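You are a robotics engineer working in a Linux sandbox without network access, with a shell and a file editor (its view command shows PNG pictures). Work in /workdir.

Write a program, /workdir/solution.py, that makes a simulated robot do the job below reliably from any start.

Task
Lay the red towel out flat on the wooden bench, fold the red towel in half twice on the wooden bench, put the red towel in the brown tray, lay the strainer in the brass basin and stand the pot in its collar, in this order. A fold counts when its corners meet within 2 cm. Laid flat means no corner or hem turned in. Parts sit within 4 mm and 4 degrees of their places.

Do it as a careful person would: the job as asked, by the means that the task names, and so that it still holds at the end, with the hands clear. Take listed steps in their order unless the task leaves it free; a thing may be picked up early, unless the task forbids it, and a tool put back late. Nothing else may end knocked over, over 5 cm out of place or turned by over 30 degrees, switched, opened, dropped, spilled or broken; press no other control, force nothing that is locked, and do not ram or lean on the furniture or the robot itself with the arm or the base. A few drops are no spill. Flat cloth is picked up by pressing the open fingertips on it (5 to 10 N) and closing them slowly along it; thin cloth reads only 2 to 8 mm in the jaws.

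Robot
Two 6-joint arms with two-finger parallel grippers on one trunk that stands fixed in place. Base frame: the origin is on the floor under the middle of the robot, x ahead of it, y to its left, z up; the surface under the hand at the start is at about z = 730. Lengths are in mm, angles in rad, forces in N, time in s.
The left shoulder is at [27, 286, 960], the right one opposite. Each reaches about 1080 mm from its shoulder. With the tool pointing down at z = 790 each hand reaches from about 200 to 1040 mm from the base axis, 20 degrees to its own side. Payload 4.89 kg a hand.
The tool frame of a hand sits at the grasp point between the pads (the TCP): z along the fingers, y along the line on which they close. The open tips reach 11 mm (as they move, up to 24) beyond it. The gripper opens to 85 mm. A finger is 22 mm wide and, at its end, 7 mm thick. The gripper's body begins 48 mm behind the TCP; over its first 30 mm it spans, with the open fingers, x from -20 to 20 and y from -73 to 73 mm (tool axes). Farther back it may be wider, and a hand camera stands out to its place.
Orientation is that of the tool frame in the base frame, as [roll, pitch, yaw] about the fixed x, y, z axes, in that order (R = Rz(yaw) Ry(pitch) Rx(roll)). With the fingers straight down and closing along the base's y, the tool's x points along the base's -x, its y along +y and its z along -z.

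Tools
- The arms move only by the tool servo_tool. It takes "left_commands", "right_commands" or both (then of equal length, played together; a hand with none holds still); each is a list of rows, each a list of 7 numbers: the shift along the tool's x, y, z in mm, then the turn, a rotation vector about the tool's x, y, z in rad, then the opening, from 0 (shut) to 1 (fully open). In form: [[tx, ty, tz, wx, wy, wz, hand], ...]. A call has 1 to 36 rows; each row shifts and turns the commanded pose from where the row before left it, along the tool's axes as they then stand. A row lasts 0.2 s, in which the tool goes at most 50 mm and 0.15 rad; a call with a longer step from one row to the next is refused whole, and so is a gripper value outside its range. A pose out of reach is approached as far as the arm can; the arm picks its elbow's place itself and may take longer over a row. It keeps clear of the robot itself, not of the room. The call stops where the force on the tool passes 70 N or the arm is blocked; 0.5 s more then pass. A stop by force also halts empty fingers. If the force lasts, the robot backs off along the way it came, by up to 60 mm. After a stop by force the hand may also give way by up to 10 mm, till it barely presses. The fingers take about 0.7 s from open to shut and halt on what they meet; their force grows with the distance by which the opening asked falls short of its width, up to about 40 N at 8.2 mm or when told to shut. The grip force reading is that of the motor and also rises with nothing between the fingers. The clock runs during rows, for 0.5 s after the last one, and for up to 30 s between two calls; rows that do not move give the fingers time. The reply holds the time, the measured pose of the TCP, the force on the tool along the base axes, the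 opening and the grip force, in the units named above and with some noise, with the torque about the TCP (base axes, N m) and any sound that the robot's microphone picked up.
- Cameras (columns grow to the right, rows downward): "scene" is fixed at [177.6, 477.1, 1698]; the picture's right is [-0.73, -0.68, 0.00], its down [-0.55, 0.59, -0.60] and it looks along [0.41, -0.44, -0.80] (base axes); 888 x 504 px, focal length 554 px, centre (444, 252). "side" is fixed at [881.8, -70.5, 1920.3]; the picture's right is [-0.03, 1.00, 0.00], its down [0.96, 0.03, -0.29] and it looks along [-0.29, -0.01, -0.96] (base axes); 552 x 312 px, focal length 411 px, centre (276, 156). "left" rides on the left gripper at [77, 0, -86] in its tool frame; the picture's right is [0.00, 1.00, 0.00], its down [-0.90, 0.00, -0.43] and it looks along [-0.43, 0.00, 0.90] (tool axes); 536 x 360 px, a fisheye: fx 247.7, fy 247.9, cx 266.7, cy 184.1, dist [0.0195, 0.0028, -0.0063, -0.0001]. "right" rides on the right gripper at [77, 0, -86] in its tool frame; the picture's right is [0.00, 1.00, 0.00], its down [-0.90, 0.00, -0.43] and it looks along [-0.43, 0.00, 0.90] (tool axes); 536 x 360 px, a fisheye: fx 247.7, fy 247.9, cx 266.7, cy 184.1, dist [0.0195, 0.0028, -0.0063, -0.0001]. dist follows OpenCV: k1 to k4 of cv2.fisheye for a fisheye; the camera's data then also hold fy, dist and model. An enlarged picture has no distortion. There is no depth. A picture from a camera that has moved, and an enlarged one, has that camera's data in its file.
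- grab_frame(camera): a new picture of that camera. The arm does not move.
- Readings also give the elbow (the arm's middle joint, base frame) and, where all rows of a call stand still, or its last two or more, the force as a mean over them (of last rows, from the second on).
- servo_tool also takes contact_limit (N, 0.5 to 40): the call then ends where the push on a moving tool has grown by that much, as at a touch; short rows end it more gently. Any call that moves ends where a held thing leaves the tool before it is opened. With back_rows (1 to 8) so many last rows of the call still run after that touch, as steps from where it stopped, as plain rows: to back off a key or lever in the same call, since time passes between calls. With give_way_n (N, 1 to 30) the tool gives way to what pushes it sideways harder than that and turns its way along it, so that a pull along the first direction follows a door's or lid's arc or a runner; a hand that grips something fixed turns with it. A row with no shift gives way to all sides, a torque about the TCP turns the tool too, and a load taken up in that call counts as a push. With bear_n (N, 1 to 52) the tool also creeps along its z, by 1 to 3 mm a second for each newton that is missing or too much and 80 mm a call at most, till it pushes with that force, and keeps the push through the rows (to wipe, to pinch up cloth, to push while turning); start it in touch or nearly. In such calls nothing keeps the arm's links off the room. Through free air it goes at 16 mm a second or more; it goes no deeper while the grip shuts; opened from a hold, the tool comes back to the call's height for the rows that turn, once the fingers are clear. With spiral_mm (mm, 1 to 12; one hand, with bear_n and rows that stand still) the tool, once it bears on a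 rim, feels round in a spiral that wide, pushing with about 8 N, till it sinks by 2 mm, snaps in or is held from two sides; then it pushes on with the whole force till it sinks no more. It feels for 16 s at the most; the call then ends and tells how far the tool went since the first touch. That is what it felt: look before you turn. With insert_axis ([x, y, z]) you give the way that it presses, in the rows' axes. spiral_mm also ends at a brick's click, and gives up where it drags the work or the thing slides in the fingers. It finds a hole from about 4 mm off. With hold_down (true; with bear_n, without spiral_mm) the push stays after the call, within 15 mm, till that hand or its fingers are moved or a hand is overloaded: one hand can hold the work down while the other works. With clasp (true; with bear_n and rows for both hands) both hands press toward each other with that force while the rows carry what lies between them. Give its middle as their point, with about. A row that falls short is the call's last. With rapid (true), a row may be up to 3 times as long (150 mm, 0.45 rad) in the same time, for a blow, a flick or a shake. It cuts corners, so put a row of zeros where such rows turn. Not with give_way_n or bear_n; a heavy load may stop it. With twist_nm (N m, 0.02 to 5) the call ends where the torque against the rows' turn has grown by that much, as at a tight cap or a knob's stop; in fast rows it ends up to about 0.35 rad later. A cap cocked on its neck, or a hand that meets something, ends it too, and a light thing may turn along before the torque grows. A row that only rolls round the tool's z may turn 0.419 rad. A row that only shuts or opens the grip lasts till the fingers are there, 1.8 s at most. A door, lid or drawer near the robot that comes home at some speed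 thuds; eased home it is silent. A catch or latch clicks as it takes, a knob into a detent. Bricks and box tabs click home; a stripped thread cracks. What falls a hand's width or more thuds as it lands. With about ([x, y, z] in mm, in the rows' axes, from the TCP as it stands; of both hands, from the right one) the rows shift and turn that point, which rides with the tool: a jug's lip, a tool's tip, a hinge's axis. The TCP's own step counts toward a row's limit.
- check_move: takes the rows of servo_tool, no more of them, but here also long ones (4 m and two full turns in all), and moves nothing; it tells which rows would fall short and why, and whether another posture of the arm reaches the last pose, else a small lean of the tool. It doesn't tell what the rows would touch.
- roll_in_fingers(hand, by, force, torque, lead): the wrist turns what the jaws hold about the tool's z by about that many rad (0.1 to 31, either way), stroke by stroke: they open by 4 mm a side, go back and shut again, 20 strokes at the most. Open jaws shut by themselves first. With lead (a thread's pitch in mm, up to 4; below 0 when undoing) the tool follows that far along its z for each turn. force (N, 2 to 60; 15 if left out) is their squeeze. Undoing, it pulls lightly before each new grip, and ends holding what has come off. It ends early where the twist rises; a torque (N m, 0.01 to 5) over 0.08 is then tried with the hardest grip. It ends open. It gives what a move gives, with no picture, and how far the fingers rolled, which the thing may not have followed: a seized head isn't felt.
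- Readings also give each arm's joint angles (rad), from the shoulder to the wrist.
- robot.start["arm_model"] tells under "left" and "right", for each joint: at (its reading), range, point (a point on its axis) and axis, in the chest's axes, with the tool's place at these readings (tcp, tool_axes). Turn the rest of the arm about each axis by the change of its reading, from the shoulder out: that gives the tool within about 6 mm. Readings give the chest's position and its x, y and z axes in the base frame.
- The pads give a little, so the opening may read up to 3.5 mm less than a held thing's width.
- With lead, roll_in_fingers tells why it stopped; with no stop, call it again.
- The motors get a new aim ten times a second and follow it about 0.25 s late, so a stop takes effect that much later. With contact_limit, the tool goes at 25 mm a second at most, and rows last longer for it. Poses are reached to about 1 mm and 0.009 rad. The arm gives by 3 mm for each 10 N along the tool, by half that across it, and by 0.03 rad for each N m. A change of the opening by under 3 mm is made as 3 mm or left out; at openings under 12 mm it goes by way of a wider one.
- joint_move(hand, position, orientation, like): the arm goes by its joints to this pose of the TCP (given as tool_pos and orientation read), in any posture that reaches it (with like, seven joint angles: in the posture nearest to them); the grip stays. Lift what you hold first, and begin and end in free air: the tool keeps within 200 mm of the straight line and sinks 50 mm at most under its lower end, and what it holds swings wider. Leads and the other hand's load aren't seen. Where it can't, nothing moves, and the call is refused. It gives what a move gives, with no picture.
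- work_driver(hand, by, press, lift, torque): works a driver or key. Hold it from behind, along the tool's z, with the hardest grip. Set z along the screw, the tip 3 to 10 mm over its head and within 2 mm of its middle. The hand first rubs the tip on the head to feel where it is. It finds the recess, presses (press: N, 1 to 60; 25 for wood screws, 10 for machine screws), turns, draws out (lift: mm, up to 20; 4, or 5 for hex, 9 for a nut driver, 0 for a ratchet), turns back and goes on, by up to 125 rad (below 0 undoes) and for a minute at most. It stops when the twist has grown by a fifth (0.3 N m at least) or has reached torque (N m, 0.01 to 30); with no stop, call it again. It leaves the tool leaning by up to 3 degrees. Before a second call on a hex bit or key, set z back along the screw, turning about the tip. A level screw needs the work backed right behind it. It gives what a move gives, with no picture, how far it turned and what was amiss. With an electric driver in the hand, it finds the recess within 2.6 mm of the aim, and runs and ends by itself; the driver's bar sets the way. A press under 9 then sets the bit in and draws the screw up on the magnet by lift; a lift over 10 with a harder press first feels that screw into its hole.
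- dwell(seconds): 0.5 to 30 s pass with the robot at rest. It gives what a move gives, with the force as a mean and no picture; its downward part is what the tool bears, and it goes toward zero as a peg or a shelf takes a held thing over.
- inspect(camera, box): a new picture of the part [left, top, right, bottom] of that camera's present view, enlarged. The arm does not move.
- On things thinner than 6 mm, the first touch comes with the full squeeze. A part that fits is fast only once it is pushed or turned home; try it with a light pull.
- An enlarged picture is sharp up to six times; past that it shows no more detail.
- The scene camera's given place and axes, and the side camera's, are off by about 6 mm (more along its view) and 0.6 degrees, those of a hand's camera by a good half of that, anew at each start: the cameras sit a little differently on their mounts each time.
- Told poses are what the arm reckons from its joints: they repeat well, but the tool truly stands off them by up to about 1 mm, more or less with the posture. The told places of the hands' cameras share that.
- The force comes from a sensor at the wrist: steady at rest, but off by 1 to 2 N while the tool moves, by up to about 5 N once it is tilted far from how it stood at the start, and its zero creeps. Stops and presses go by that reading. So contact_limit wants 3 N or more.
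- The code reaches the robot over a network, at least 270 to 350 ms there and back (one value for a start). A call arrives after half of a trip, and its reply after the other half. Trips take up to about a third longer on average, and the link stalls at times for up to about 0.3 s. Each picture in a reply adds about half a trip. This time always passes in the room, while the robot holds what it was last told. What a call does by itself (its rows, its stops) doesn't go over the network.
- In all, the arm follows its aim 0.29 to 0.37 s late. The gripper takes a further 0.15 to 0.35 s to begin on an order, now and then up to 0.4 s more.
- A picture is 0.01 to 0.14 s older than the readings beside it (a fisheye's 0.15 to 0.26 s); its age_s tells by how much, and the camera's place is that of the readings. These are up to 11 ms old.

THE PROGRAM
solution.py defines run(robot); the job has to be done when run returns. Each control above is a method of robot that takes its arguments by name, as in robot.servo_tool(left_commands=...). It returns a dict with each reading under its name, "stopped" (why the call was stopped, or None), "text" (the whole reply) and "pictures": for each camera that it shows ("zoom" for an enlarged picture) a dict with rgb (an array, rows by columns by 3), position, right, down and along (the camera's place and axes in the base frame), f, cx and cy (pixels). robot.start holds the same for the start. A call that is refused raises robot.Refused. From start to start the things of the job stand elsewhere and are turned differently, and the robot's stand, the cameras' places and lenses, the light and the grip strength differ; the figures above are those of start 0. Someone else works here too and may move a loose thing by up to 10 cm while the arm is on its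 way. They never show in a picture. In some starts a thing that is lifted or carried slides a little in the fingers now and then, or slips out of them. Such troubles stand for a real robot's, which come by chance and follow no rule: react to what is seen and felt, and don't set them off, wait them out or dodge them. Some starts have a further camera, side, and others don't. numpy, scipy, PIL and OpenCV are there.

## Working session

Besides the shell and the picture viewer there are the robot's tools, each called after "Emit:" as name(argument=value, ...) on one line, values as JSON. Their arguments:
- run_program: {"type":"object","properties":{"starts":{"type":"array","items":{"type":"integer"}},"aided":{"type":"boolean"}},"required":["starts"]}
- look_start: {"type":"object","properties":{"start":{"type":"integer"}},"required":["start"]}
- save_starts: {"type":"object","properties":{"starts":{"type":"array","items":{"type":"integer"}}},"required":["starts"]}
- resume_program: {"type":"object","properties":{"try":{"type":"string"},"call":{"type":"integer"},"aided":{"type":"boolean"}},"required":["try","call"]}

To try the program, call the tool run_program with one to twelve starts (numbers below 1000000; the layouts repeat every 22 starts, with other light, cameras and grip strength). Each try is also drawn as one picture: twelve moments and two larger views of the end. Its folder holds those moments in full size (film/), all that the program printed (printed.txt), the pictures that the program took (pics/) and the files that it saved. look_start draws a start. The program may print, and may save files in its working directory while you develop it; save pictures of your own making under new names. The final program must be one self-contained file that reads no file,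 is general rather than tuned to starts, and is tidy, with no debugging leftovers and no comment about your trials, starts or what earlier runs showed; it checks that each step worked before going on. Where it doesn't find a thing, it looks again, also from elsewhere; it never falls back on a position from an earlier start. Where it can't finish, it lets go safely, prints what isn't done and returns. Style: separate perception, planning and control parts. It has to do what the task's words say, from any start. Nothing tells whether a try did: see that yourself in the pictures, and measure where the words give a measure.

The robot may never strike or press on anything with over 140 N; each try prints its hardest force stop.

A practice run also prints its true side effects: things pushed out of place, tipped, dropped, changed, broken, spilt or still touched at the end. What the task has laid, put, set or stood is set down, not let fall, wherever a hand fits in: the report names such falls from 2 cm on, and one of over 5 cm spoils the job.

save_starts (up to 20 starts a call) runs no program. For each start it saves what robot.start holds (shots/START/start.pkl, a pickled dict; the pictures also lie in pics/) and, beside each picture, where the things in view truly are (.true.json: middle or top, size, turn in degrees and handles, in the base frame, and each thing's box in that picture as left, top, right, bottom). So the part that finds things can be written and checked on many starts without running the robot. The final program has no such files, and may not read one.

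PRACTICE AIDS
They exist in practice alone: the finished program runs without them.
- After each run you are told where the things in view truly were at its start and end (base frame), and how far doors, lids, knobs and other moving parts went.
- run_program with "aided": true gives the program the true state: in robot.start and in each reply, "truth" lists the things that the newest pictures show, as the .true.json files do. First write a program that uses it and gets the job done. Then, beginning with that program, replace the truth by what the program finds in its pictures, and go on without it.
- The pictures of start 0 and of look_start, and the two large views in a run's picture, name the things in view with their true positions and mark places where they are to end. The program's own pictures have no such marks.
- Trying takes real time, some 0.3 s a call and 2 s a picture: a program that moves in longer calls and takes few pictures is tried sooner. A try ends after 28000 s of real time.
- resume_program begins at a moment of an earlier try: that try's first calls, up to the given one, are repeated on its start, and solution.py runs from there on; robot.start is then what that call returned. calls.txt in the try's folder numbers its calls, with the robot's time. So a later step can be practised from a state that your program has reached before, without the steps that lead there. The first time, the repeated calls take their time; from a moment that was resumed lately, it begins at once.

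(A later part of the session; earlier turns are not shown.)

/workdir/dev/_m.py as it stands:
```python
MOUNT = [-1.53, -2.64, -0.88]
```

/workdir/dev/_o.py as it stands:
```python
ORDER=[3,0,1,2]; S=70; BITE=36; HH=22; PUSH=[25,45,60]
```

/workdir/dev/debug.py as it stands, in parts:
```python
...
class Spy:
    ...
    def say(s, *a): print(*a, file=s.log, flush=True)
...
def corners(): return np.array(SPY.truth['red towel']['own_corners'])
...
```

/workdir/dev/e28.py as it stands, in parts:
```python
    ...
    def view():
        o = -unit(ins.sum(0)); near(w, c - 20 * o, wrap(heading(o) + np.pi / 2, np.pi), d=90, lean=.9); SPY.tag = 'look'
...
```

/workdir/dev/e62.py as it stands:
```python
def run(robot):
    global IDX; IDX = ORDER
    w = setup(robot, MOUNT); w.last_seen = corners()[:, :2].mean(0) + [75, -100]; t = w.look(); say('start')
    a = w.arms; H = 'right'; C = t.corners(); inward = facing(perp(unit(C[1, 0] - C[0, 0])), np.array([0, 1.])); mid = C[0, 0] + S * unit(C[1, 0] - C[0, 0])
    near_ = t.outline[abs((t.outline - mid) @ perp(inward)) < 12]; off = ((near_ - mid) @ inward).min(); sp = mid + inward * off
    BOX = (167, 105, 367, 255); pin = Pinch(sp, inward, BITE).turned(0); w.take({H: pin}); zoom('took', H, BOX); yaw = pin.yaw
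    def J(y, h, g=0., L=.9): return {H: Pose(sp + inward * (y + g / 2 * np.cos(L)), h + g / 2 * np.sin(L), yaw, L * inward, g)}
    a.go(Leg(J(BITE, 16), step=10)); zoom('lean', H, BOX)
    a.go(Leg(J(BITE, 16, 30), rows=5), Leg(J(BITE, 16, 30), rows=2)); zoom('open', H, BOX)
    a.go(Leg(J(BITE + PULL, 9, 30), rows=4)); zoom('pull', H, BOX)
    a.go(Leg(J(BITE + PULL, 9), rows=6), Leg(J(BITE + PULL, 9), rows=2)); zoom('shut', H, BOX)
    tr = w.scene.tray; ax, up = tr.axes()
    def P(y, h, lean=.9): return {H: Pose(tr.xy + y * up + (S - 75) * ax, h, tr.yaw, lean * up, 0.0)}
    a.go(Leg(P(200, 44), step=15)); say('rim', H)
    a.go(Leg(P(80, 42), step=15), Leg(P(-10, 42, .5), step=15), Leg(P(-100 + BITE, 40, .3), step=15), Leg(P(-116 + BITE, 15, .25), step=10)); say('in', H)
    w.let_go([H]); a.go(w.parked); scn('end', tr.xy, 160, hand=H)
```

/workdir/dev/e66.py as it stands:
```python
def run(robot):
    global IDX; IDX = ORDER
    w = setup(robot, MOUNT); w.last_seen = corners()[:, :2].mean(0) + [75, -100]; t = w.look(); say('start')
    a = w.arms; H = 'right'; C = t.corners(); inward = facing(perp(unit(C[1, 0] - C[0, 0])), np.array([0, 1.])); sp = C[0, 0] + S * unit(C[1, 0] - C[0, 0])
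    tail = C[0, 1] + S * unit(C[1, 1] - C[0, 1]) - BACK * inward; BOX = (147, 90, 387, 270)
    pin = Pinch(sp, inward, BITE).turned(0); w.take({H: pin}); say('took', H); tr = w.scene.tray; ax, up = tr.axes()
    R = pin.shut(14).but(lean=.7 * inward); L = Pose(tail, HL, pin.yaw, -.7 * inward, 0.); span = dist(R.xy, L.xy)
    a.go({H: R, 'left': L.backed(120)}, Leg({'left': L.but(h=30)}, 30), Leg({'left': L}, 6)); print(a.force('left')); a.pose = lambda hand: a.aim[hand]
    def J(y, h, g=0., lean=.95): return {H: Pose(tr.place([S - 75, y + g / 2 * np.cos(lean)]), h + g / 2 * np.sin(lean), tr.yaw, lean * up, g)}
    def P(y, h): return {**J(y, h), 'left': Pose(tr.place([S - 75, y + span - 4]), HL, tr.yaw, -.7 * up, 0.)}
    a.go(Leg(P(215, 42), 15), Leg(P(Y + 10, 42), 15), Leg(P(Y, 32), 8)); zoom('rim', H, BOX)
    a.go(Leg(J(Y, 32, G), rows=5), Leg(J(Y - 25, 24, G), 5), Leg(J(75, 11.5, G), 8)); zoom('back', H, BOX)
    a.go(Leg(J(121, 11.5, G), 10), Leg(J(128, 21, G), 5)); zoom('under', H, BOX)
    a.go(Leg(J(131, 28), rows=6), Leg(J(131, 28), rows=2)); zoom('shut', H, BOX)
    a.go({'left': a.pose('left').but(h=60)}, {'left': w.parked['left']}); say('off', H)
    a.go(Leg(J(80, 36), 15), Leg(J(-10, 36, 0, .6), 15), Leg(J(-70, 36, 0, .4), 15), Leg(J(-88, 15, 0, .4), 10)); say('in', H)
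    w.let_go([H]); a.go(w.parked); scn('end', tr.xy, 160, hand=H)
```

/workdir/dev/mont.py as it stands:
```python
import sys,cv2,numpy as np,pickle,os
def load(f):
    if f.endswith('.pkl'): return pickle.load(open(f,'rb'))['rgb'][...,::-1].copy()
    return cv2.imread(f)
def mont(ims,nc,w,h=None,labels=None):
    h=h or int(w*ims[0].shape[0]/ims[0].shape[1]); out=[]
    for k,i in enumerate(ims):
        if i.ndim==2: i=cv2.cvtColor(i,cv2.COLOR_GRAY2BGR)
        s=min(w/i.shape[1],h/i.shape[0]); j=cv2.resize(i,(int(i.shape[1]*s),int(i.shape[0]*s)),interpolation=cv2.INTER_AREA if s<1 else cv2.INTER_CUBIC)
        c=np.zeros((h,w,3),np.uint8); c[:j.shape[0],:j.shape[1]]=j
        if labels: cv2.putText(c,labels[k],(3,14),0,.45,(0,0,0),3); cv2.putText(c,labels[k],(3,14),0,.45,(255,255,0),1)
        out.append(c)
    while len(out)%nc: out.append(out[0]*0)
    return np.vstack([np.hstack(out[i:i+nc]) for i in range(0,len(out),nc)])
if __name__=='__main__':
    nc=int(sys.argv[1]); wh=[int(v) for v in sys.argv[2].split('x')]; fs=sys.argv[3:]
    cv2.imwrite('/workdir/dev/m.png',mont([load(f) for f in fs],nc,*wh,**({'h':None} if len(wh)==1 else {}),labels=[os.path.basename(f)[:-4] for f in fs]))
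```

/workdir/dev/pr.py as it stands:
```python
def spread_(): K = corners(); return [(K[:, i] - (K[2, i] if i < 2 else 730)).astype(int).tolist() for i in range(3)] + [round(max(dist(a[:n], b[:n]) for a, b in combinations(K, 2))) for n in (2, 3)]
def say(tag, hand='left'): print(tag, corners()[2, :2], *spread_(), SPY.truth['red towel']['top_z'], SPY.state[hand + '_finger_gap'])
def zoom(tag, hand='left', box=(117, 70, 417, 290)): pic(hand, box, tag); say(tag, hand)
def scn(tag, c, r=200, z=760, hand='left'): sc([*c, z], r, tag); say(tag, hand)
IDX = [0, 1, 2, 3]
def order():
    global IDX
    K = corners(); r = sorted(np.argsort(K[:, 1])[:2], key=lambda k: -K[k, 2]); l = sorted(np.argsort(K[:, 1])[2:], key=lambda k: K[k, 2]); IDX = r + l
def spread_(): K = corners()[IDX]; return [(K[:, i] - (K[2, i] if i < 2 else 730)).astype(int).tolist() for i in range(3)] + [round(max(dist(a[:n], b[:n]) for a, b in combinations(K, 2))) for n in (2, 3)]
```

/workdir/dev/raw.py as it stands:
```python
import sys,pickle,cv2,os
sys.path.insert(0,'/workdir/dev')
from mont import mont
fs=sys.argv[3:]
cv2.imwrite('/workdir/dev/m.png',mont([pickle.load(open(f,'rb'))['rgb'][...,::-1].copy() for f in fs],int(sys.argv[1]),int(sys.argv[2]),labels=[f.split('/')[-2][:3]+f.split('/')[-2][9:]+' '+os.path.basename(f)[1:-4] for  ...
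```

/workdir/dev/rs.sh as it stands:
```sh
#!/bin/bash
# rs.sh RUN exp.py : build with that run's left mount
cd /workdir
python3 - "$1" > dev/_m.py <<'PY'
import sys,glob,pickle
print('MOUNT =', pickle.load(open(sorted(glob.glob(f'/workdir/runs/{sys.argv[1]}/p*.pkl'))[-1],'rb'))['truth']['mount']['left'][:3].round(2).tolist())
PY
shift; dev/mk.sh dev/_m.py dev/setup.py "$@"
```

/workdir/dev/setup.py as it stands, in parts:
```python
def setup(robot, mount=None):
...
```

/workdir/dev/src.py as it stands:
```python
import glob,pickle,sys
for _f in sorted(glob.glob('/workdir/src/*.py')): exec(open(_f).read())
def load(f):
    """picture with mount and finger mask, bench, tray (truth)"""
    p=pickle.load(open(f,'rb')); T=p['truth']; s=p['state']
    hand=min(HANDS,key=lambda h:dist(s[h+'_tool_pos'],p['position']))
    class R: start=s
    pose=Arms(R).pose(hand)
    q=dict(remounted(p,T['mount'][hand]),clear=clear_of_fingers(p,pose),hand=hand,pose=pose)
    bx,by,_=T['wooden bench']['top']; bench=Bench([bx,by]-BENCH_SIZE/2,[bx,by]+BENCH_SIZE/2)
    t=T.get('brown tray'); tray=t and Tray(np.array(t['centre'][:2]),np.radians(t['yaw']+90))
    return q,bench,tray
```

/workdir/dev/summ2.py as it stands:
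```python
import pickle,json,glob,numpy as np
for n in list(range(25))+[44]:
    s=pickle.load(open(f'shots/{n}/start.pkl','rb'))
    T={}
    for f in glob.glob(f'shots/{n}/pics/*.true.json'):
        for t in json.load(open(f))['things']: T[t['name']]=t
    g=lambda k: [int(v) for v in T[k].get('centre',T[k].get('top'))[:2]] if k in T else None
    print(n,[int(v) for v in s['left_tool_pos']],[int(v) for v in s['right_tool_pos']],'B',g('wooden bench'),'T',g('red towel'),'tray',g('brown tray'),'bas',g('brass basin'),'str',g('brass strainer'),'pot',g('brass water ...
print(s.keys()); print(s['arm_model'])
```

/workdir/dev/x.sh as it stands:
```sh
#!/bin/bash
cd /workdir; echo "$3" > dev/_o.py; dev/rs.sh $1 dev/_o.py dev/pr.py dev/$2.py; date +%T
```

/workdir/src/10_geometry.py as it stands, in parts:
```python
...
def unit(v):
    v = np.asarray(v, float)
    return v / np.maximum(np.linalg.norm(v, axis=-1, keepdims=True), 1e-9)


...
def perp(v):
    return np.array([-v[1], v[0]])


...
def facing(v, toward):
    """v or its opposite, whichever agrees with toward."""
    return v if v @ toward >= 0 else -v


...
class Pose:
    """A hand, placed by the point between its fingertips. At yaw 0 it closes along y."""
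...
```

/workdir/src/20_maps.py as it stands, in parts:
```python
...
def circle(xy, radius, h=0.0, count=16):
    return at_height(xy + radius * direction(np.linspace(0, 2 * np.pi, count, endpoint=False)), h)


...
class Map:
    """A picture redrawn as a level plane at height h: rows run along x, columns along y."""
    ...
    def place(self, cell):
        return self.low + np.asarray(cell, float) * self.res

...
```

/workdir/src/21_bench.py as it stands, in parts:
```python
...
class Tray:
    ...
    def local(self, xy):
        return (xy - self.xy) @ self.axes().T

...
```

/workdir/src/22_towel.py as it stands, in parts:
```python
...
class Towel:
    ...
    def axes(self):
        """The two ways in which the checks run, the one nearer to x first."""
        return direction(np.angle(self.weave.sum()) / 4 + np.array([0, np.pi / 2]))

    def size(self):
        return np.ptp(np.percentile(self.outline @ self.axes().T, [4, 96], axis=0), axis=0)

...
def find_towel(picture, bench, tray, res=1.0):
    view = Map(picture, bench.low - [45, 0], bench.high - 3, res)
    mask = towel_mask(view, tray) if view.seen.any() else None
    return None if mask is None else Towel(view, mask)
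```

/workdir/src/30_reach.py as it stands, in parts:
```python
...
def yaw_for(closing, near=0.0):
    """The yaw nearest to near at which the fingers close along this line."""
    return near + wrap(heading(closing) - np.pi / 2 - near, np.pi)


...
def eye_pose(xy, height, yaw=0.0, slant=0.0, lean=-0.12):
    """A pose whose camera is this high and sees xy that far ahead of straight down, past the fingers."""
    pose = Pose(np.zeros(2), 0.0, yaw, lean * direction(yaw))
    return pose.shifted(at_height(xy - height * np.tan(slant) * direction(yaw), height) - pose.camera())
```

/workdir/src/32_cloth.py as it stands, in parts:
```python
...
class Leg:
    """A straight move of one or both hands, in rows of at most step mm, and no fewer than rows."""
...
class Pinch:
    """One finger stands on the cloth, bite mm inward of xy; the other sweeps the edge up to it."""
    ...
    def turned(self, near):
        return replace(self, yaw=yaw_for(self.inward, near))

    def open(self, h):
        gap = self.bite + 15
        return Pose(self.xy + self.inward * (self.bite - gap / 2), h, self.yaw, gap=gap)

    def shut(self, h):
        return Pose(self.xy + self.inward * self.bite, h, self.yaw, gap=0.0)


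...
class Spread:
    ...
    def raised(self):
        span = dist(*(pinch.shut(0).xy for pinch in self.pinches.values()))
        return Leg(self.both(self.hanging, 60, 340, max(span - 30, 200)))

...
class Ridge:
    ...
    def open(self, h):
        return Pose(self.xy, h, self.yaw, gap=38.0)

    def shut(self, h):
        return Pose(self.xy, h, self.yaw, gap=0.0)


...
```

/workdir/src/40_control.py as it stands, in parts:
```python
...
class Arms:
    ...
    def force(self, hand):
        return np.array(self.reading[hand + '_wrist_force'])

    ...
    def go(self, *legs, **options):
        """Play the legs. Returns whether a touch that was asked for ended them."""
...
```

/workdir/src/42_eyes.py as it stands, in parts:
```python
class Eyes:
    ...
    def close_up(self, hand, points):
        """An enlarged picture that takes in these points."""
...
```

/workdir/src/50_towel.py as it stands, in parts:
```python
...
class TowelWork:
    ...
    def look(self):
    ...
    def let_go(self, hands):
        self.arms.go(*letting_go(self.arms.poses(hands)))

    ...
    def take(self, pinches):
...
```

Emit:
resume_program(try="097_start177", call=94, aided=true)

```text
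start 177: the program ran to its end; ended at 361 s after 21 calls; force stops 0; side effects: none; picture: runs/106_start177/film.png
truly, at the start (base frame, mm): red towel middle [614.0, 175.0, 750.0], its own corners [[720.0, 119.0, 731.0], [576.0, 183.0, 731.0], [566.0, 117.0, 733.0], [693.0, 232.0, 731.0]], 21% lying open; wooden bench top [728.0, -270.0, 730.0], turned 90.0 degrees; towel tray top [455.0, -458.0, 735.0], turned -96.0 degrees; brass basin middle [698.0, -500.0, 755.0], turned -78.0 degrees; brass strainer middle [823.0, -710.0, 744.0], turned -58.0 degrees; brass water pot middle [838.0, -556.0, 783.0], turned -78.0 degrees; brown tray middle [455.0, -458.0, 741.0], turned -96.0 degrees
truly, at the end (base frame, mm): red towel middle [455.0, -424.0, 741.0], its own corners [[389.0, -338.0, 746.0], [406.0, -315.0, 747.0], [408.0, -313.0, 748.0], [406.0, -334.0, 753.0]], 26% lying open; wooden bench top [728.0, -270.0, 730.0], turned 90.0 degrees; towel tray top [455.0, -457.0, 735.0], turned -96.0 degrees; brass basin middle [698.0, -500.0, 755.0], turned -78.0 degrees; brass strainer middle [823.0, -710.0, 744.0], turned -58.0 degrees; brass water pot middle [838.0, -556.0, 783.0], turned -78.0 degrees; reed mat middle [762.0, -572.0, 732.0], turned -78.0 degrees; brown tray middle [455.0, -457.0, 741.0], turned -96.0 degrees
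start [358.  59.] [-3, -5, 0, 3] [-10, -9, 0, 2] [16, 20, 10, 10] 14 17 750.0 85.1
took [358.  57.] [-3, -5, 0, 3] [-11, -9, 0, 1] [16, 20, 9, 10] 13 16 762.0 4.5
in [ 411. -343.] [1, -16, 0, 3] [-24, -28, 0, 1] [22, 15, 19, 19] 35 35 767.0 3.6
    [ 84.  78. 107. 109.]
push25 [ 410. -335.] [1, -16, 0, 3] [-22, -26, 0, 1] [23, 16, 18, 19] 33 33 767.0 3.6
    [ 94.  88. 115. 117.]
push45 [ 409. -317.] [1, -16, 0, 3] [-21, -26, 0, 2] [23, 16, 18, 19] 34 34 767.0 3.9
    [111. 105. 132. 134.]
push60 [ 408. -313.] [0, -17, 0, 2] [-19, -23, 0, 2] [23, 16, 18, 19] 31 32 772.0 3.6
    [117. 111. 136. 138.]
free [ 408. -313.] [0, -17, 0, 2] [-19, -23, 0, 2] [23, 16, 17, 18] 31 31 770.0 23.5
    [117. 111. 136. 138.]
end [ 408. -313.] [0, -17, 0, 2] [-19, -23, 0, 2] [23, 16, 17, 18] 31 31 770.0 85.1
```

```bash
cd /workdir; python3 dev/raw.py 3 450 $(ls runs/106_start177/p*.pkl | tail -n +2)
```

```text
(no output)
```

View /workdir/dev/m.png

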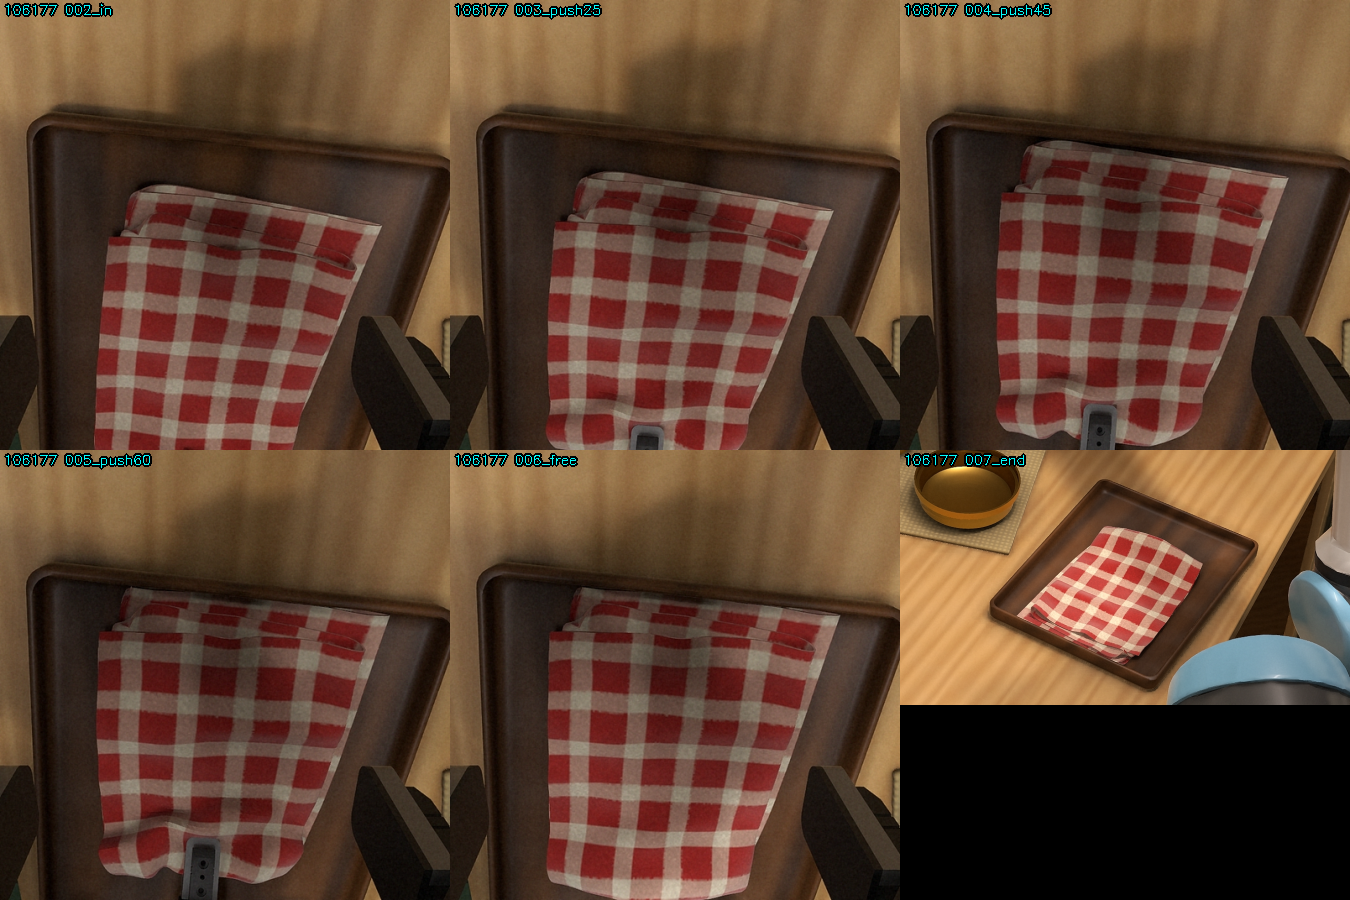

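```bash
cd /workdir; cat > dev/e68.py <<'E'
def dress(w, H, stand, way, span, by, floor, press=8):
    a = w.arms; yaw = yaw_for(way, 0)
    def at(g, h): return {H: Pose(stand - way * g / 2, h + floor, yaw, gap=g)}
    a.go({**w.parked, **at(span, 60)}); f0 = a.force(H)[2]; a.go(Leg(at(span, 14), 30), Leg(at(span, 1.5), 6)); print('F', a.force(H)[2] - f0)
    real = a.pose; a.pose = lambda hand: a.aim[hand]
    a.go(Leg(at(span - by, 1.5), rows=int(by / 4) + 1), Leg(at(span - by, 1.5), rows=3), at(span - by, 60)); a.pose = real
def run(robot):
    global IDX; IDX = ORDER
    w = setup(robot, MOUNT); w.last_seen = corners()[:, :2].mean(0) + [75, -100]; t = w.look(); say('start')
    a = w.arms; H = 'right'; C = t.corners(); along = unit(C[1, 0] - C[0, 0]); inward = facing(perp(along), np.array([0, 1.])); sp = C[0, 0] + S * along
    pin = Pinch(sp, inward, BITE).turned(0); w.take({H: pin}); say('took', H)
    tr = w.scene.tray; ax, up = tr.axes()
    def P(y, h, lean=.9): return {H: Pose(tr.place([S - 75, y]), h, tr.yaw, lean * up, 0.0)}
    a.go(Leg({H: pin.shut(20)}, step=10), Leg(P(220, 44), step=20), Leg(P(80, 42), step=20), Leg(P(-120 + BITE, 40, .4), step=20), Leg(P(-124 + BITE, 18, .3), step=20)); w.let_go([H])
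    def see(tag): a.go({H: eye_pose(tr.xy, 300)}); SPY.tag = tag; w.eyes.close_up(H, circle(tr.xy, 160)); say(tag, H)
    see('in')
    for k in range(2):
        K = tr.local(corners()[IDX, :2]); d = K[2:].mean(0) - K[:2].mean(0); print('d', d)
        if np.hypot(*d) < 6: break
        dress(w, H, tr.place(K[2:].mean(0) + [AT, 0]), unit(d @ tr.axes()), SPAN, np.hypot(*d), 5); see('dress')
E
dev/x.sh 097_start177 e68 "ORDER=[3,0,1,2]; S=70; BITE=36; AT=70; SPAN=62"
```

```text
13:38:39
```

Emit:
resume_program(try="097_start177", call=94, aided=true)

```text
start 177: the program ran to its end; ended at 353 s after 15 calls; force stops 0; side effects: none; picture: runs/107_start177/film.png
truly, at the start (base frame, mm): red towel middle [614.0, 175.0, 750.0], its own corners [[720.0, 119.0, 731.0], [576.0, 183.0, 731.0], [566.0, 117.0, 733.0], [693.0, 232.0, 731.0]], 21% lying open; wooden bench top [728.0, -270.0, 730.0], turned 90.0 degrees; towel tray top [455.0, -458.0, 735.0], turned -96.0 degrees; brass basin middle [698.0, -500.0, 755.0], turned -78.0 degrees; brass strainer middle [823.0, -710.0, 744.0], turned -58.0 degrees; brass water pot middle [838.0, -556.0, 783.0], turned -78.0 degrees; brown tray middle [455.0, -458.0, 741.0], turned -96.0 degrees
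truly, at the end (base frame, mm): red towel middle [458.0, -454.0, 739.0], its own corners [[400.0, -360.0, 751.0], [412.0, -341.0, 748.0], [415.0, -339.0, 748.0], [411.0, -356.0, 752.0]], 26% lying open; wooden bench top [728.0, -270.0, 730.0], turned 90.0 degrees; towel tray top [455.0, -457.0, 735.0], turned -96.0 degrees; brass basin middle [698.0, -500.0, 755.0], turned -78.0 degrees; brass strainer middle [823.0, -710.0, 744.0], turned -58.0 degrees; brass water pot middle [838.0, -556.0, 783.0], turned -78.0 degrees; brown tray middle [455.0, -457.0, 741.0], turned -96.0 degrees; reed mat middle [762.0, -572.0, 732.0], turned -78.0 degrees
start [358.  59.] [-3, -5, 0, 3] [-10, -9, 0, 2] [16, 20, 10, 10] 14 17 750.0 85.1
took [357.  56.] [-3, -5, 0, 3] [-10, -9, 0, 2] [16, 20, 9, 10] 14 17 761.0 4.8
in [ 411. -352.] [2, -16, 0, 4] [-22, -27, 0, 2] [22, 16, 19, 20] 35 35 763.0 85.1
d [ 6.28522124 26.3010645 ]
F 6.7
EXC Trouble('stopped in row 12 (right hand): the held thing left the tool; the commanded pose is now the measured one')
```

```bash
cd /workdir; python3 dev/raw.py 3 450 $(ls runs/107_start177/p*.pkl | tail -n +2)
```

```text
(no output)
```

View /workdir/dev/m.png

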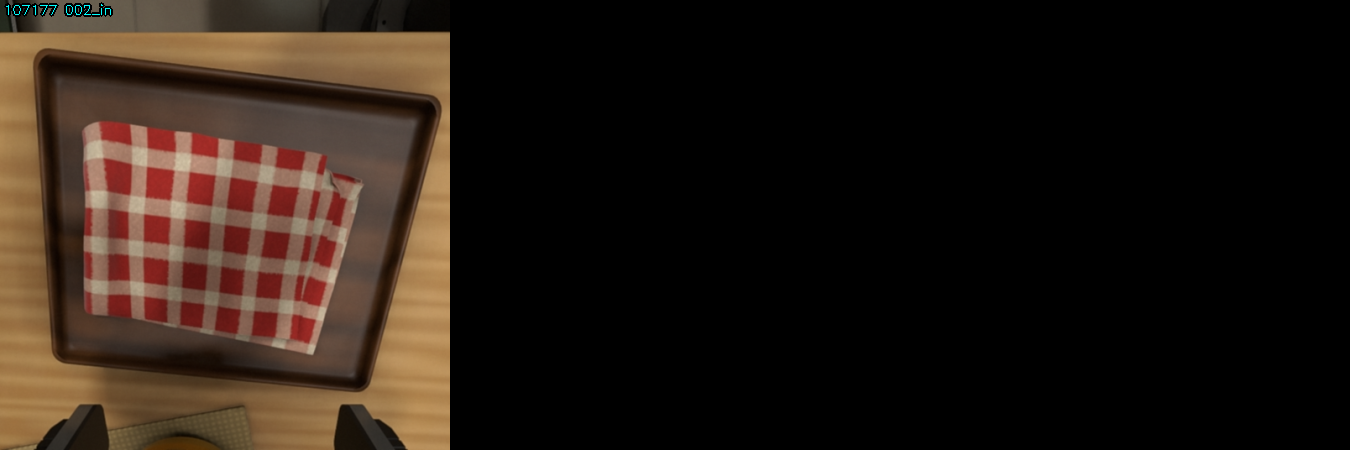

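```bash
cd /workdir; python3 dev/st.py runs/097_start{176,180,186,188,190,195,197} | cut -c1-190 | grep -E 'start|f[12]'; python3 dev/summ2.py | head -22 | cut -c1-110
```

```text
097_start176 ttSSkckc
  t=226 flat z [7,4,1,1] 0.98 741.0 f1 R [2,7,19] L [-4,14,-1] True,[158,426],0.532,0.014 
   f2 x[12,4,0,-2] y[17,12,0,15] z[4,15,10,12] P21 D22 True,[150,212],0.259,0.016  STOW
   f2 x[12,-10,0,-3] y[3,-21,0,2] z[10,10,11,13] P33 D33 True,[164,220],0.284,0.022  B B {set_into stopped in row 4 (right hand): the held thing left the tool; the commanded pos}  {try_to_st
097_start180 tttttSSkkSkkckcSkcSkckc
  t=547 flat z [13,6,6,13] 0.99 743.0 f1 R [1,-1,20] L [10,-10,18] True,[153,423],0.527,0.006 
   f2 x[11,10,0,5] y[-2,-10,0,-6] z[9,22,1,11] P14 D25 True,[155,214],0.27,0.013  STOW
   f2 x[15,12,0,7] y[-2,-30,0,-7] z[16,23,6,22] P32 D37 False,[158,230],0.287,0.083 t {trail a pose was out of reach} RttS end t=769
097_start186 tSkSkSkSkkkSkc
  t=432 flat z [3,1,1,9] 1.0 739.0 f1 R [4,-2,2] L [3,-2,5] True,[154,421],0.526,0.002 
   f2 x[5,-1,0,3] y[-3,-5,0,-2] z[14,15,5,9] P6 D11 True,[153,209],0.261,0.0  STOW {stow stopped in row 12 (right hand): the held thing left the tool; the commanded pose i} R
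   f2 x[5,-7,0,3] y[-3,-33,0,-2] z[15,10,6,10] P34 D34 True,[164,216],0.272,0.062  STOW
   f2 x[10,-13,0,4] y[-4,-36,0,-3] z[19,11,12,17] P39 D40 False,[173,230],0.306,0.035 ttttttS end t=749
097_start188 tt {trail the cloth was not caught} RtSSSkSkc
  t=312 flat z [1,1,1,3] 0.99 742.0 f1 R [1,5,0] L [1,5,2] True,[151,418],0.512,0.005 
   f2 x[-5,-2,0,2] y[4,7,0,2] z[16,16,8,8] P7 D11 True,[154,212],0.268,0.014  STOW
   f2 x[-4,-3,0,2] y[2,0,0,2] z[16,17,11,11] P6 D8 True,[156,216],0.277,0.003  B B end t=546
097_start190 ttSkkckcSkkcSkc
  t=301 flat z [1,6,2,9] 0.99 744.0 f1 R [2,3,3] L [-1,-3,1] True,[154,417],0.515,0.004 
   f2 x[11,9,0,-1] y[-13,-5,0,-3] z[23,33,10,11] P17 D25 False,[150,210],0.254,0.125 ttSSkkSkkc
  t=618 flat z [12,5,1,8] 0.99 742.0 f1 R [0,-2,16] L [3,0,3] True,[152,421],0.518,0.007 
   f2 x[7,6,0,1] y[-2,-14,0,-2] z[11,16,6,7] P15 D18 True,[150,211],0.256,0.038  STOW {stow a pose was out of reach} R
   f2 x[8,4,0,1] y[-2,-26,0,-1] z[13,14,7,8] P26 D27 True,[149,215],0.26,0.052  STOW
   f2 x[10,1,0,2] y[-1,-30,0,2] z[18,15,14,15] P32 D32 False,[156,225],0.281,0.085 t end t=763
097_start195 tSS {spread stopped in row 9 (left hand): the held thing left the tool; the commanded pose i} RkkSkSkSkckcSkc
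  t=438 flat z [10,3,1,13] 0.98 743.0 f1 R [1,6,22] L [5,-2,9] True,[160,421],0.527,0.015 
   f2 x[12,7,0,5] y[-5,-13,0,-2] z[11,19,6,16] P15 D20 True,[168,220],0.271,0.04  STOW {stow stopped in row 12 (right hand): the held thing left the tool; the commanded pose i} R
   f2 x[11,3,0,4] y[-3,-28,0,-1] z[13,12,6,16] P28 D29 True,[158,216],0.268,0.032  STOW
   f2 x[15,-10,0,5] y[-6,-37,0,-4] z[13,13,14,22] P40 D40 True,[160,227],0.283,0.049  B B end t=690
097_start197 ttSS {spread stopped in row 13 (left hand): the held thing left the tool; the commanded pose } RSSkckcSkkcSkcSkc
  t=446 flat z [1,1,10,6] 0.99 740.0 f1 R [2,5,1] L [1,1,11] True,[157,422],0.527,0.006 
   f2 x[14,2,0,1] y[-21,-10,0,0] z[22,26,1,12] P25 D33 True,[153,214],0.269,0.021  STOW
   f2 x[23,-12,0,0] y[-10,-40,0,0] z[30,25,21,23] P46 D46 True,[173,225],0.28,0.04  STOW {stow the cloth was not caught} R
   f2 x[25,-11,0,1] y[-11,-40,0,-1] z[31,24,17,25] P46 D47 True,[172,226],0.291,0.037  STOW {stow the cloth was not caught} R
   f2 x[25,-9,0,0] y[-10,-40,0,0] z[30,27,8,21] P45 D45 True,[172,227],0.292,0.037  STOW {stow stopped in row 7 (right hand): the force on the tool passed its limit at 70 N (the} R
   f2 x[25,-7,0,0] y[-11,-43,0,-1] z[29,28,6,18] P45 D49 True,[172,226],0.292,0.044  STOW {stow stopped in row 12 (right hand): the force on the tool passed its limit at 70 N (th} R
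   f2 x[24,-7,0,0] y[-10,-43,0,-1] z[29,28,6,13] P45 D49 True,[172,224],0.29,0.037  STOW {stow stopped in row 9 (right hand): the force on the tool passed its limit at 70 N (the} R end t=636
0 [581, 152, 1004] [378, -630, 1019] B [728, -120] T [654, 333] tray [451, -402] bas [680, -301] str [707, -52
1 [546, 123, 984] [517, -431, 1087] B [728, -270] T [614, 176] tray [455, -458] bas [698, -500] str [824, -709
2 [607, 106, 1036] [321, -707, 1010] B [678, -270] T [581, 140] tray [416, -580] bas [656, -464] str [655, -63
3 [555, 77, 1066] [341, -701, 1014] B [678, -270] T [548, 148] tray [410, -521] bas [643, -453] str [672, -623
4 [506, 313, 1089] [686, -211, 1012] B [828, -20] T [759, 406] tray [549, -268] bas [783, -236] str [791, -408
5 [585, 176, 1055] [649, -371, 1038] B [628, -170] T [515, 289] tray [355, -435] bas [586, -349] str [646, -57
6 [551, 100, 1006] [368, -703, 1028] B [678, -270] T [550, 152] tray [420, -506] bas [657, -364] str [648, -60
7 [472, -35, 1002] [479, -543, 1020] B [628, -370] T [537, 93] tray [343, -623] bas [590, -547] str [601, -719
8 [589, 121, 1065] [570, -498, 1009] B [678, -270] T [627, 179] tray [401, -517] bas [622, -408] str [714, -66
9 [643, 70, 990] [339, -694, 1033] B [728, -270] T [589, 153] tray [451, -518] bas [705, -394] str [690, -613]
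10 [523, 199, 1073] [511, -353, 1072] B [678, -170] T [560, 224] tray [404, -455] bas [641, -263] str [698, -5
11 [557, 48, 1050] [340, -741, 1001] B [678, -320] T [530, 144] tray [418, -618] bas [637, -505] str [643, -74
12 [559, 36, 1020] [331, -728, 985] B [728, -320] T [595, 97] tray [456, -517] bas [679, -539] str [680, -711]
13 [560, -18, 1005] [416, -858, 989] B [678, -320] T [591, 122] tray [399, -509] bas [655, -453] str [634, -75
14 [473, -39, 1008] [318, -734, 986] B [628, -320] T [494, 95] tray [362, -573] bas [592, -478] str [586, -686
15 [557, 55, 1023] [642, -479, 1052] B [678, -270] T [558, 185] tray [399, -504] bas [629, -437] str [658, -65
16 [649, 132, 1001] [635, -390, 1091] B [678, -170] T [547, 225] tray [419, -445] bas [645, -373] str [640, -5
17 [557, 60, 1027] [555, -477, 1075] B [728, -270] T [575, 161] tray [453, -531] bas [701, -401] str [707, -70
18 [560, 0, 1078] [536, -592, 1004] B [628, -270] T [496, 198] tray [374, -524] bas [606, -479] str [604, -651
19 [560, 30, 1076] [162, -778, 1003] B [678, -370] T [622, 61] tray [391, -663] bas [657, -512] str [628, -723
20 [645, 37, 1013] [611, -520, 1066] B [628, -320] T [521, 123] tray [371, -543] bas [591, -486] str [617, -67
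21 [550, 105, 1055] [351, -681, 984] B [728, -220] T [590, 205] tray [448, -450] bas [704, -419] str [717, -65
```

```bash
cd /workdir; python3 - <<'E'
f='dev/e66.py'; s=open(f).read()
s=s.replace("zoom('back', H, BOX)\n","zoom('back', 'left')\n    a.go(Leg({'left': P(Y + PULL, 0)['left']}, 6)); zoom('pulled', 'left'); zoom('pulled', H, BOX)\n").replace("zoom('rim', H, BOX)","say('rim', H)")
open(f,'w').write(s)
E
dev/x.sh 097_start177 e66 "ORDER=[3,0,1,2]; S=70; BITE=34; BACK=42; HL=4; Y=110; G=36; PULL=40"
```

```text
13:41:33
```

Emit:
resume_program(try="097_start177", call=94, aided=true)

```text
start 177: the program ran to its end; ended at 372 s after 24 calls; force stops 0; side effects: none; picture: runs/108_start177/film.png
truly, at the start (base frame, mm): red towel middle [614.0, 175.0, 750.0], its own corners [[720.0, 119.0, 731.0], [576.0, 183.0, 731.0], [566.0, 117.0, 733.0], [693.0, 232.0, 731.0]], 21% lying open; wooden bench top [728.0, -270.0, 730.0], turned 90.0 degrees; towel tray top [455.0, -458.0, 735.0], turned -96.0 degrees; brass basin middle [698.0, -500.0, 755.0], turned -78.0 degrees; brass strainer middle [823.0, -710.0, 744.0], turned -58.0 degrees; brass water pot middle [838.0, -556.0, 783.0], turned -78.0 degrees; brown tray middle [455.0, -458.0, 741.0], turned -96.0 degrees
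truly, at the end (base frame, mm): red towel middle [444.0, -453.0, 739.0], its own corners [[379.0, -360.0, 744.0], [393.0, -344.0, 745.0], [397.0, -342.0, 745.0], [394.0, -357.0, 752.0]], 27% lying open; wooden bench top [728.0, -270.0, 730.0], turned 90.0 degrees; towel tray top [455.0, -457.0, 735.0], turned -96.0 degrees; brass basin middle [698.0, -500.0, 755.0], turned -78.0 degrees; brass strainer middle [823.0, -710.0, 744.0], turned -58.0 degrees; brass water pot middle [838.0, -556.0, 783.0], turned -78.0 degrees; reed mat middle [762.0, -572.0, 732.0], turned -78.0 degrees; brown tray middle [455.0, -457.0, 741.0], turned -96.0 degrees
start [358.  59.] [-3, -5, 0, 3] [-10, -9, 0, 2] [16, 20, 10, 10] 14 17 750.0 85.1
took [358.  58.] [-4, -6, 0, 3] [-10, -9, 0, 2] [15, 19, 9, 10] 14 17 768.0 4.8
[ 0.  -0.3  7.8]
rim [ 416. -172.] [-5, -14, 0, 3] [-11, -13, 0, 1] [16, 16, 10, 10] 22 23 781.0 3.1
back [ 416. -172.] [-5, -14, 0, 3] [-10, -12, 0, 2] [16, 16, 10, 10] 22 23 763.0 0.0
pulled [ 417. -136.] [-4, -13, 0, 3] [-11, -14, 0, 1] [17, 16, 9, 10] 22 23 764.0 0.0
pulled [ 417. -136.] [-4, -13, 0, 3] [-11, -14, 0, 1] [17, 16, 9, 10] 22 23 764.0 36.4
under [ 417. -136.] [-4, -13, 0, 3] [-10, -13, 0, 1] [17, 16, 9, 10] 21 22 773.0 36.4
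shut [ 417. -135.] [-3, -13, 0, 3] [-10, -13, 0, 2] [17, 16, 10, 10] 22 23 770.0 10.9
off [ 417. -135.] [-3, -13, 0, 3] [-10, -13, 0, 2] [17, 16, 10, 10] 22 23 770.0 10.9
in [ 397. -342.] [1, -14, 0, 4] [-13, -16, 0, 2] [22, 14, 15, 15] 25 25 759.0 10.9
end [ 397. -342.] [1, -14, 0, 4] [-13, -16, 0, 2] [22, 14, 15, 15] 25 25 758.0 85.1
```

```bash
cd /workdir; python3 dev/raw.py 3 450 $(ls runs/108_start177/p*.pkl | tail -n +2)
```

```text
(no output)
```

View /workdir/dev/m.png

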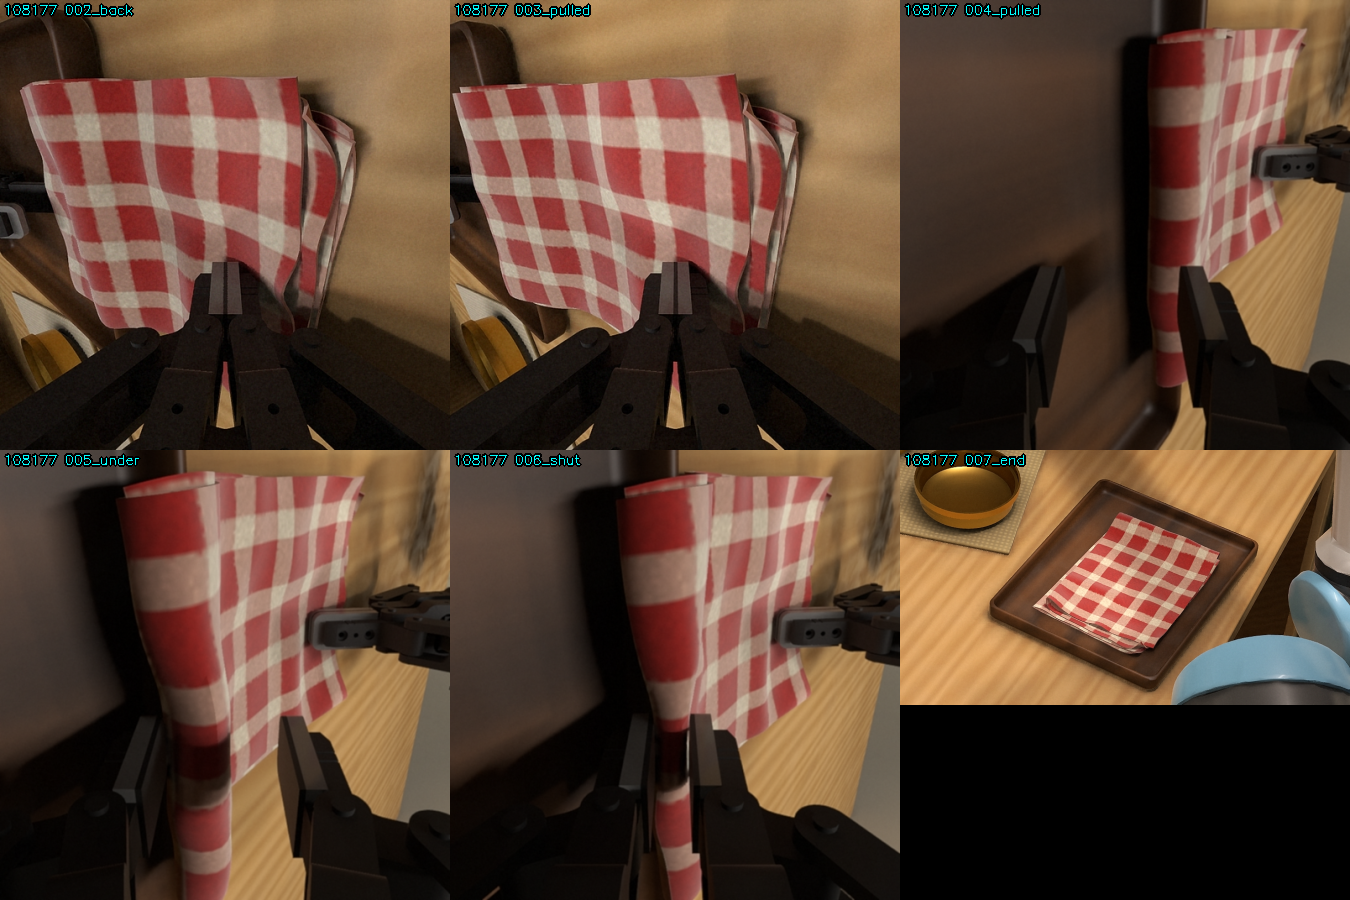

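```bash
cd /workdir; python3 dev/st.py runs/097_start{181,191} | cut -c1-260; cat dev/top.py; grep -E '181|191' dev/folded.txt; python3 dev/top.py 4 170 290 0.9 $(grep -oE '[^ ]*start(181|191)[^ ]*' dev/folded.txt)
```

```text
097_start181 ttttSSSSkkSkkS {spread stopped in row 8 (right hand): the held thing left the tool; the commanded pose } Rkkc
  t=472 flat z [9,9,1,10] 0.99 743.0 f1 R [-12,-8,6] L [2,-4,7] True,[156,424],0.534,0.003  {fold_again the end of the strip does not lie on the rim} RtSkSkkSkc
  t=729 flat z [1,16,1,16] 0.97 746.0 end t=760
097_start191 tSSkSkkSkkSkcSkc
  t=415 flat z [18,8,11,1] 1.0 748.0 f1 R [0,6,27] L [8,-1,6] True,[158,420],0.522,0.007  {fold_again the cloth was not caught} Rt {trail the cloth was not caught} RtSSSkSkckc
  t=737 flat z [1,1,6,1] 0.98 740.0 f1 R [8,5,0] L [4,-5,8] True,[173,419],0.53,0.006  {fold_again the end of the strip does not lie on the rim} R end t=773
# top.py cols hx hy scale files : top-down maps round the towel with true corners
exec(open('/workdir/dev/src.py').read())
sys.path.insert(0,'/workdir/dev'); from mont import mont
nc,hx,hy,k=map(float,sys.argv[1:5]); ims=[]; fs=sys.argv[5:]
for f in fs:
    q,bench,tray=load(f); T=q['truth']['red towel']; c=np.array(T['centre'][:2]); v=Map(q,c-[hx,hy],c+[hx,hy],1/k,8); im=v.rgb[...,::-1].copy()
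    for K in T['own_corners']:
        xy=K[:2]+(K[:2]-v.eye[:2])*(K[2]-738)/(v.eye[2]-K[2]); cv2.circle(im,tuple(((xy-v.low)*k)[::-1].astype(int).tolist()),2,(255,255,0),-1)
    ims.append(im)
cv2.imwrite('/workdir/dev/m.png',mont(ims,int(nc),ims[0].shape[1],labels=[f.split('/')[-2][9:]+' '+f.split('/')[-1][1:-4] for f in fs]))
1 /workdir/runs/097_start181/p030_find_tray.pkl
1 /workdir/runs/097_start191/p029_find_tray.pkl
1 /workdir/runs/097_start191/p045_find_tray.pkl
```

View /workdir/dev/m.png

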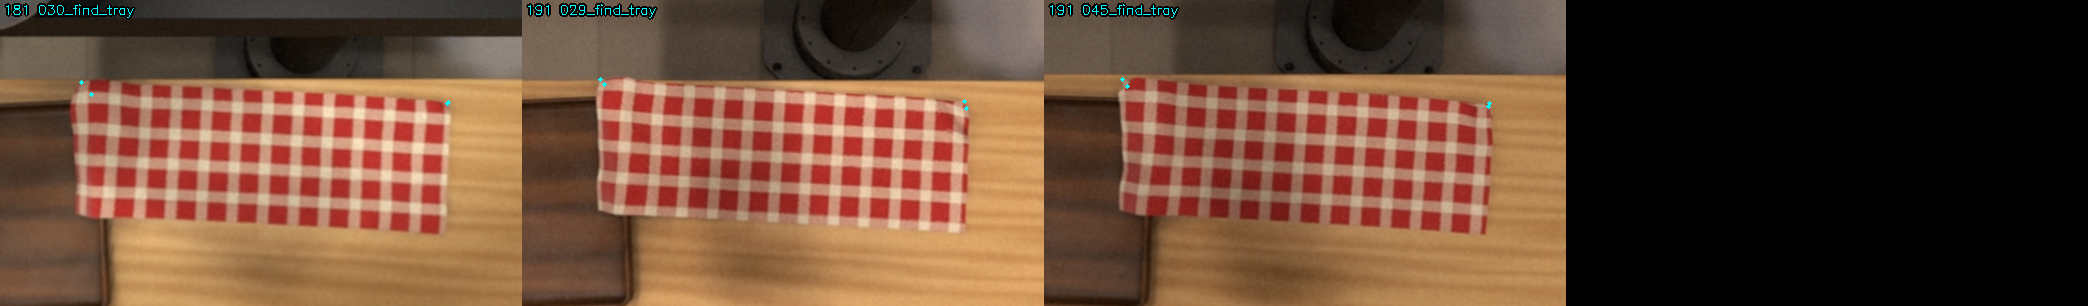

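```bash
cd /workdir; cat dev/src.py; cat > dev/mk_ol.py <<'E'
# mk_ol.py cols hx hy scale files : outlines and corners
exec(open('/workdir/dev/src.py').read())
sys.path.insert(0,'/workdir/dev'); from mont import mont
nc,hx,hy,k=map(float,sys.argv[1:5]); ims=[]; fs=sys.argv[5:]
for f in fs:
    q,bench,tray=load(f); t=find_towel(q,bench,tray); c=t.middle; v=Map(q,c-[hx,hy],c+[hx,hy],1/k,2); im=v.rgb[...,::-1].copy()
    cv2.polylines(im,[((t.outline-v.low)*k)[:,::-1].astype(np.int32)],True,(0,255,0),1)
    for xy in t.corners().reshape(-1,2): cv2.circle(im,tuple(((xy-v.low)*k)[::-1].astype(int).tolist()),2,(255,255,0),-1)
    print(tray.local(t.view.raised(t.corners()[0,0],22)).round(), t.size().round()); ims.append(im)
cv2.imwrite('/workdir/dev/m.png',mont(ims,int(nc),ims[0].shape[1],labels=[f.split('/')[-2][9:]+' '+f.split('/')[-1][1:-4] for f in fs]))
E
python3 dev/mk_ol.py 3 130 260 1 $(grep -oE '[^ ]*start(181|191)[^ ]*' dev/folded.txt)
```

```text
import glob,pickle,sys
for _f in sorted(glob.glob('/workdir/src/*.py')): exec(open(_f).read())
def load(f):
    """picture with mount and finger mask, bench, tray (truth)"""
    p=pickle.load(open(f,'rb')); T=p['truth']; s=p['state']
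    hand=min(HANDS,key=lambda h:dist(s[h+'_tool_pos'],p['position']))
    class R: start=s
    pose=Arms(R).pose(hand)
    q=dict(remounted(p,T['mount'][hand]),clear=clear_of_fingers(p,pose),hand=hand,pose=pose)
    bx,by,_=T['wooden bench']['top']; bench=Bench([bx,by]-BENCH_SIZE/2,[bx,by]+BENCH_SIZE/2)
    t=T.get('brown tray'); tray=t and Tray(np.array(t['centre'][:2]),np.radians(t['yaw']+90))
    return q,bench,tray
[-138.  128.] [158. 423.]
[-139.  119.] [158. 420.]
[-150.  105.] [173. 419.]
```

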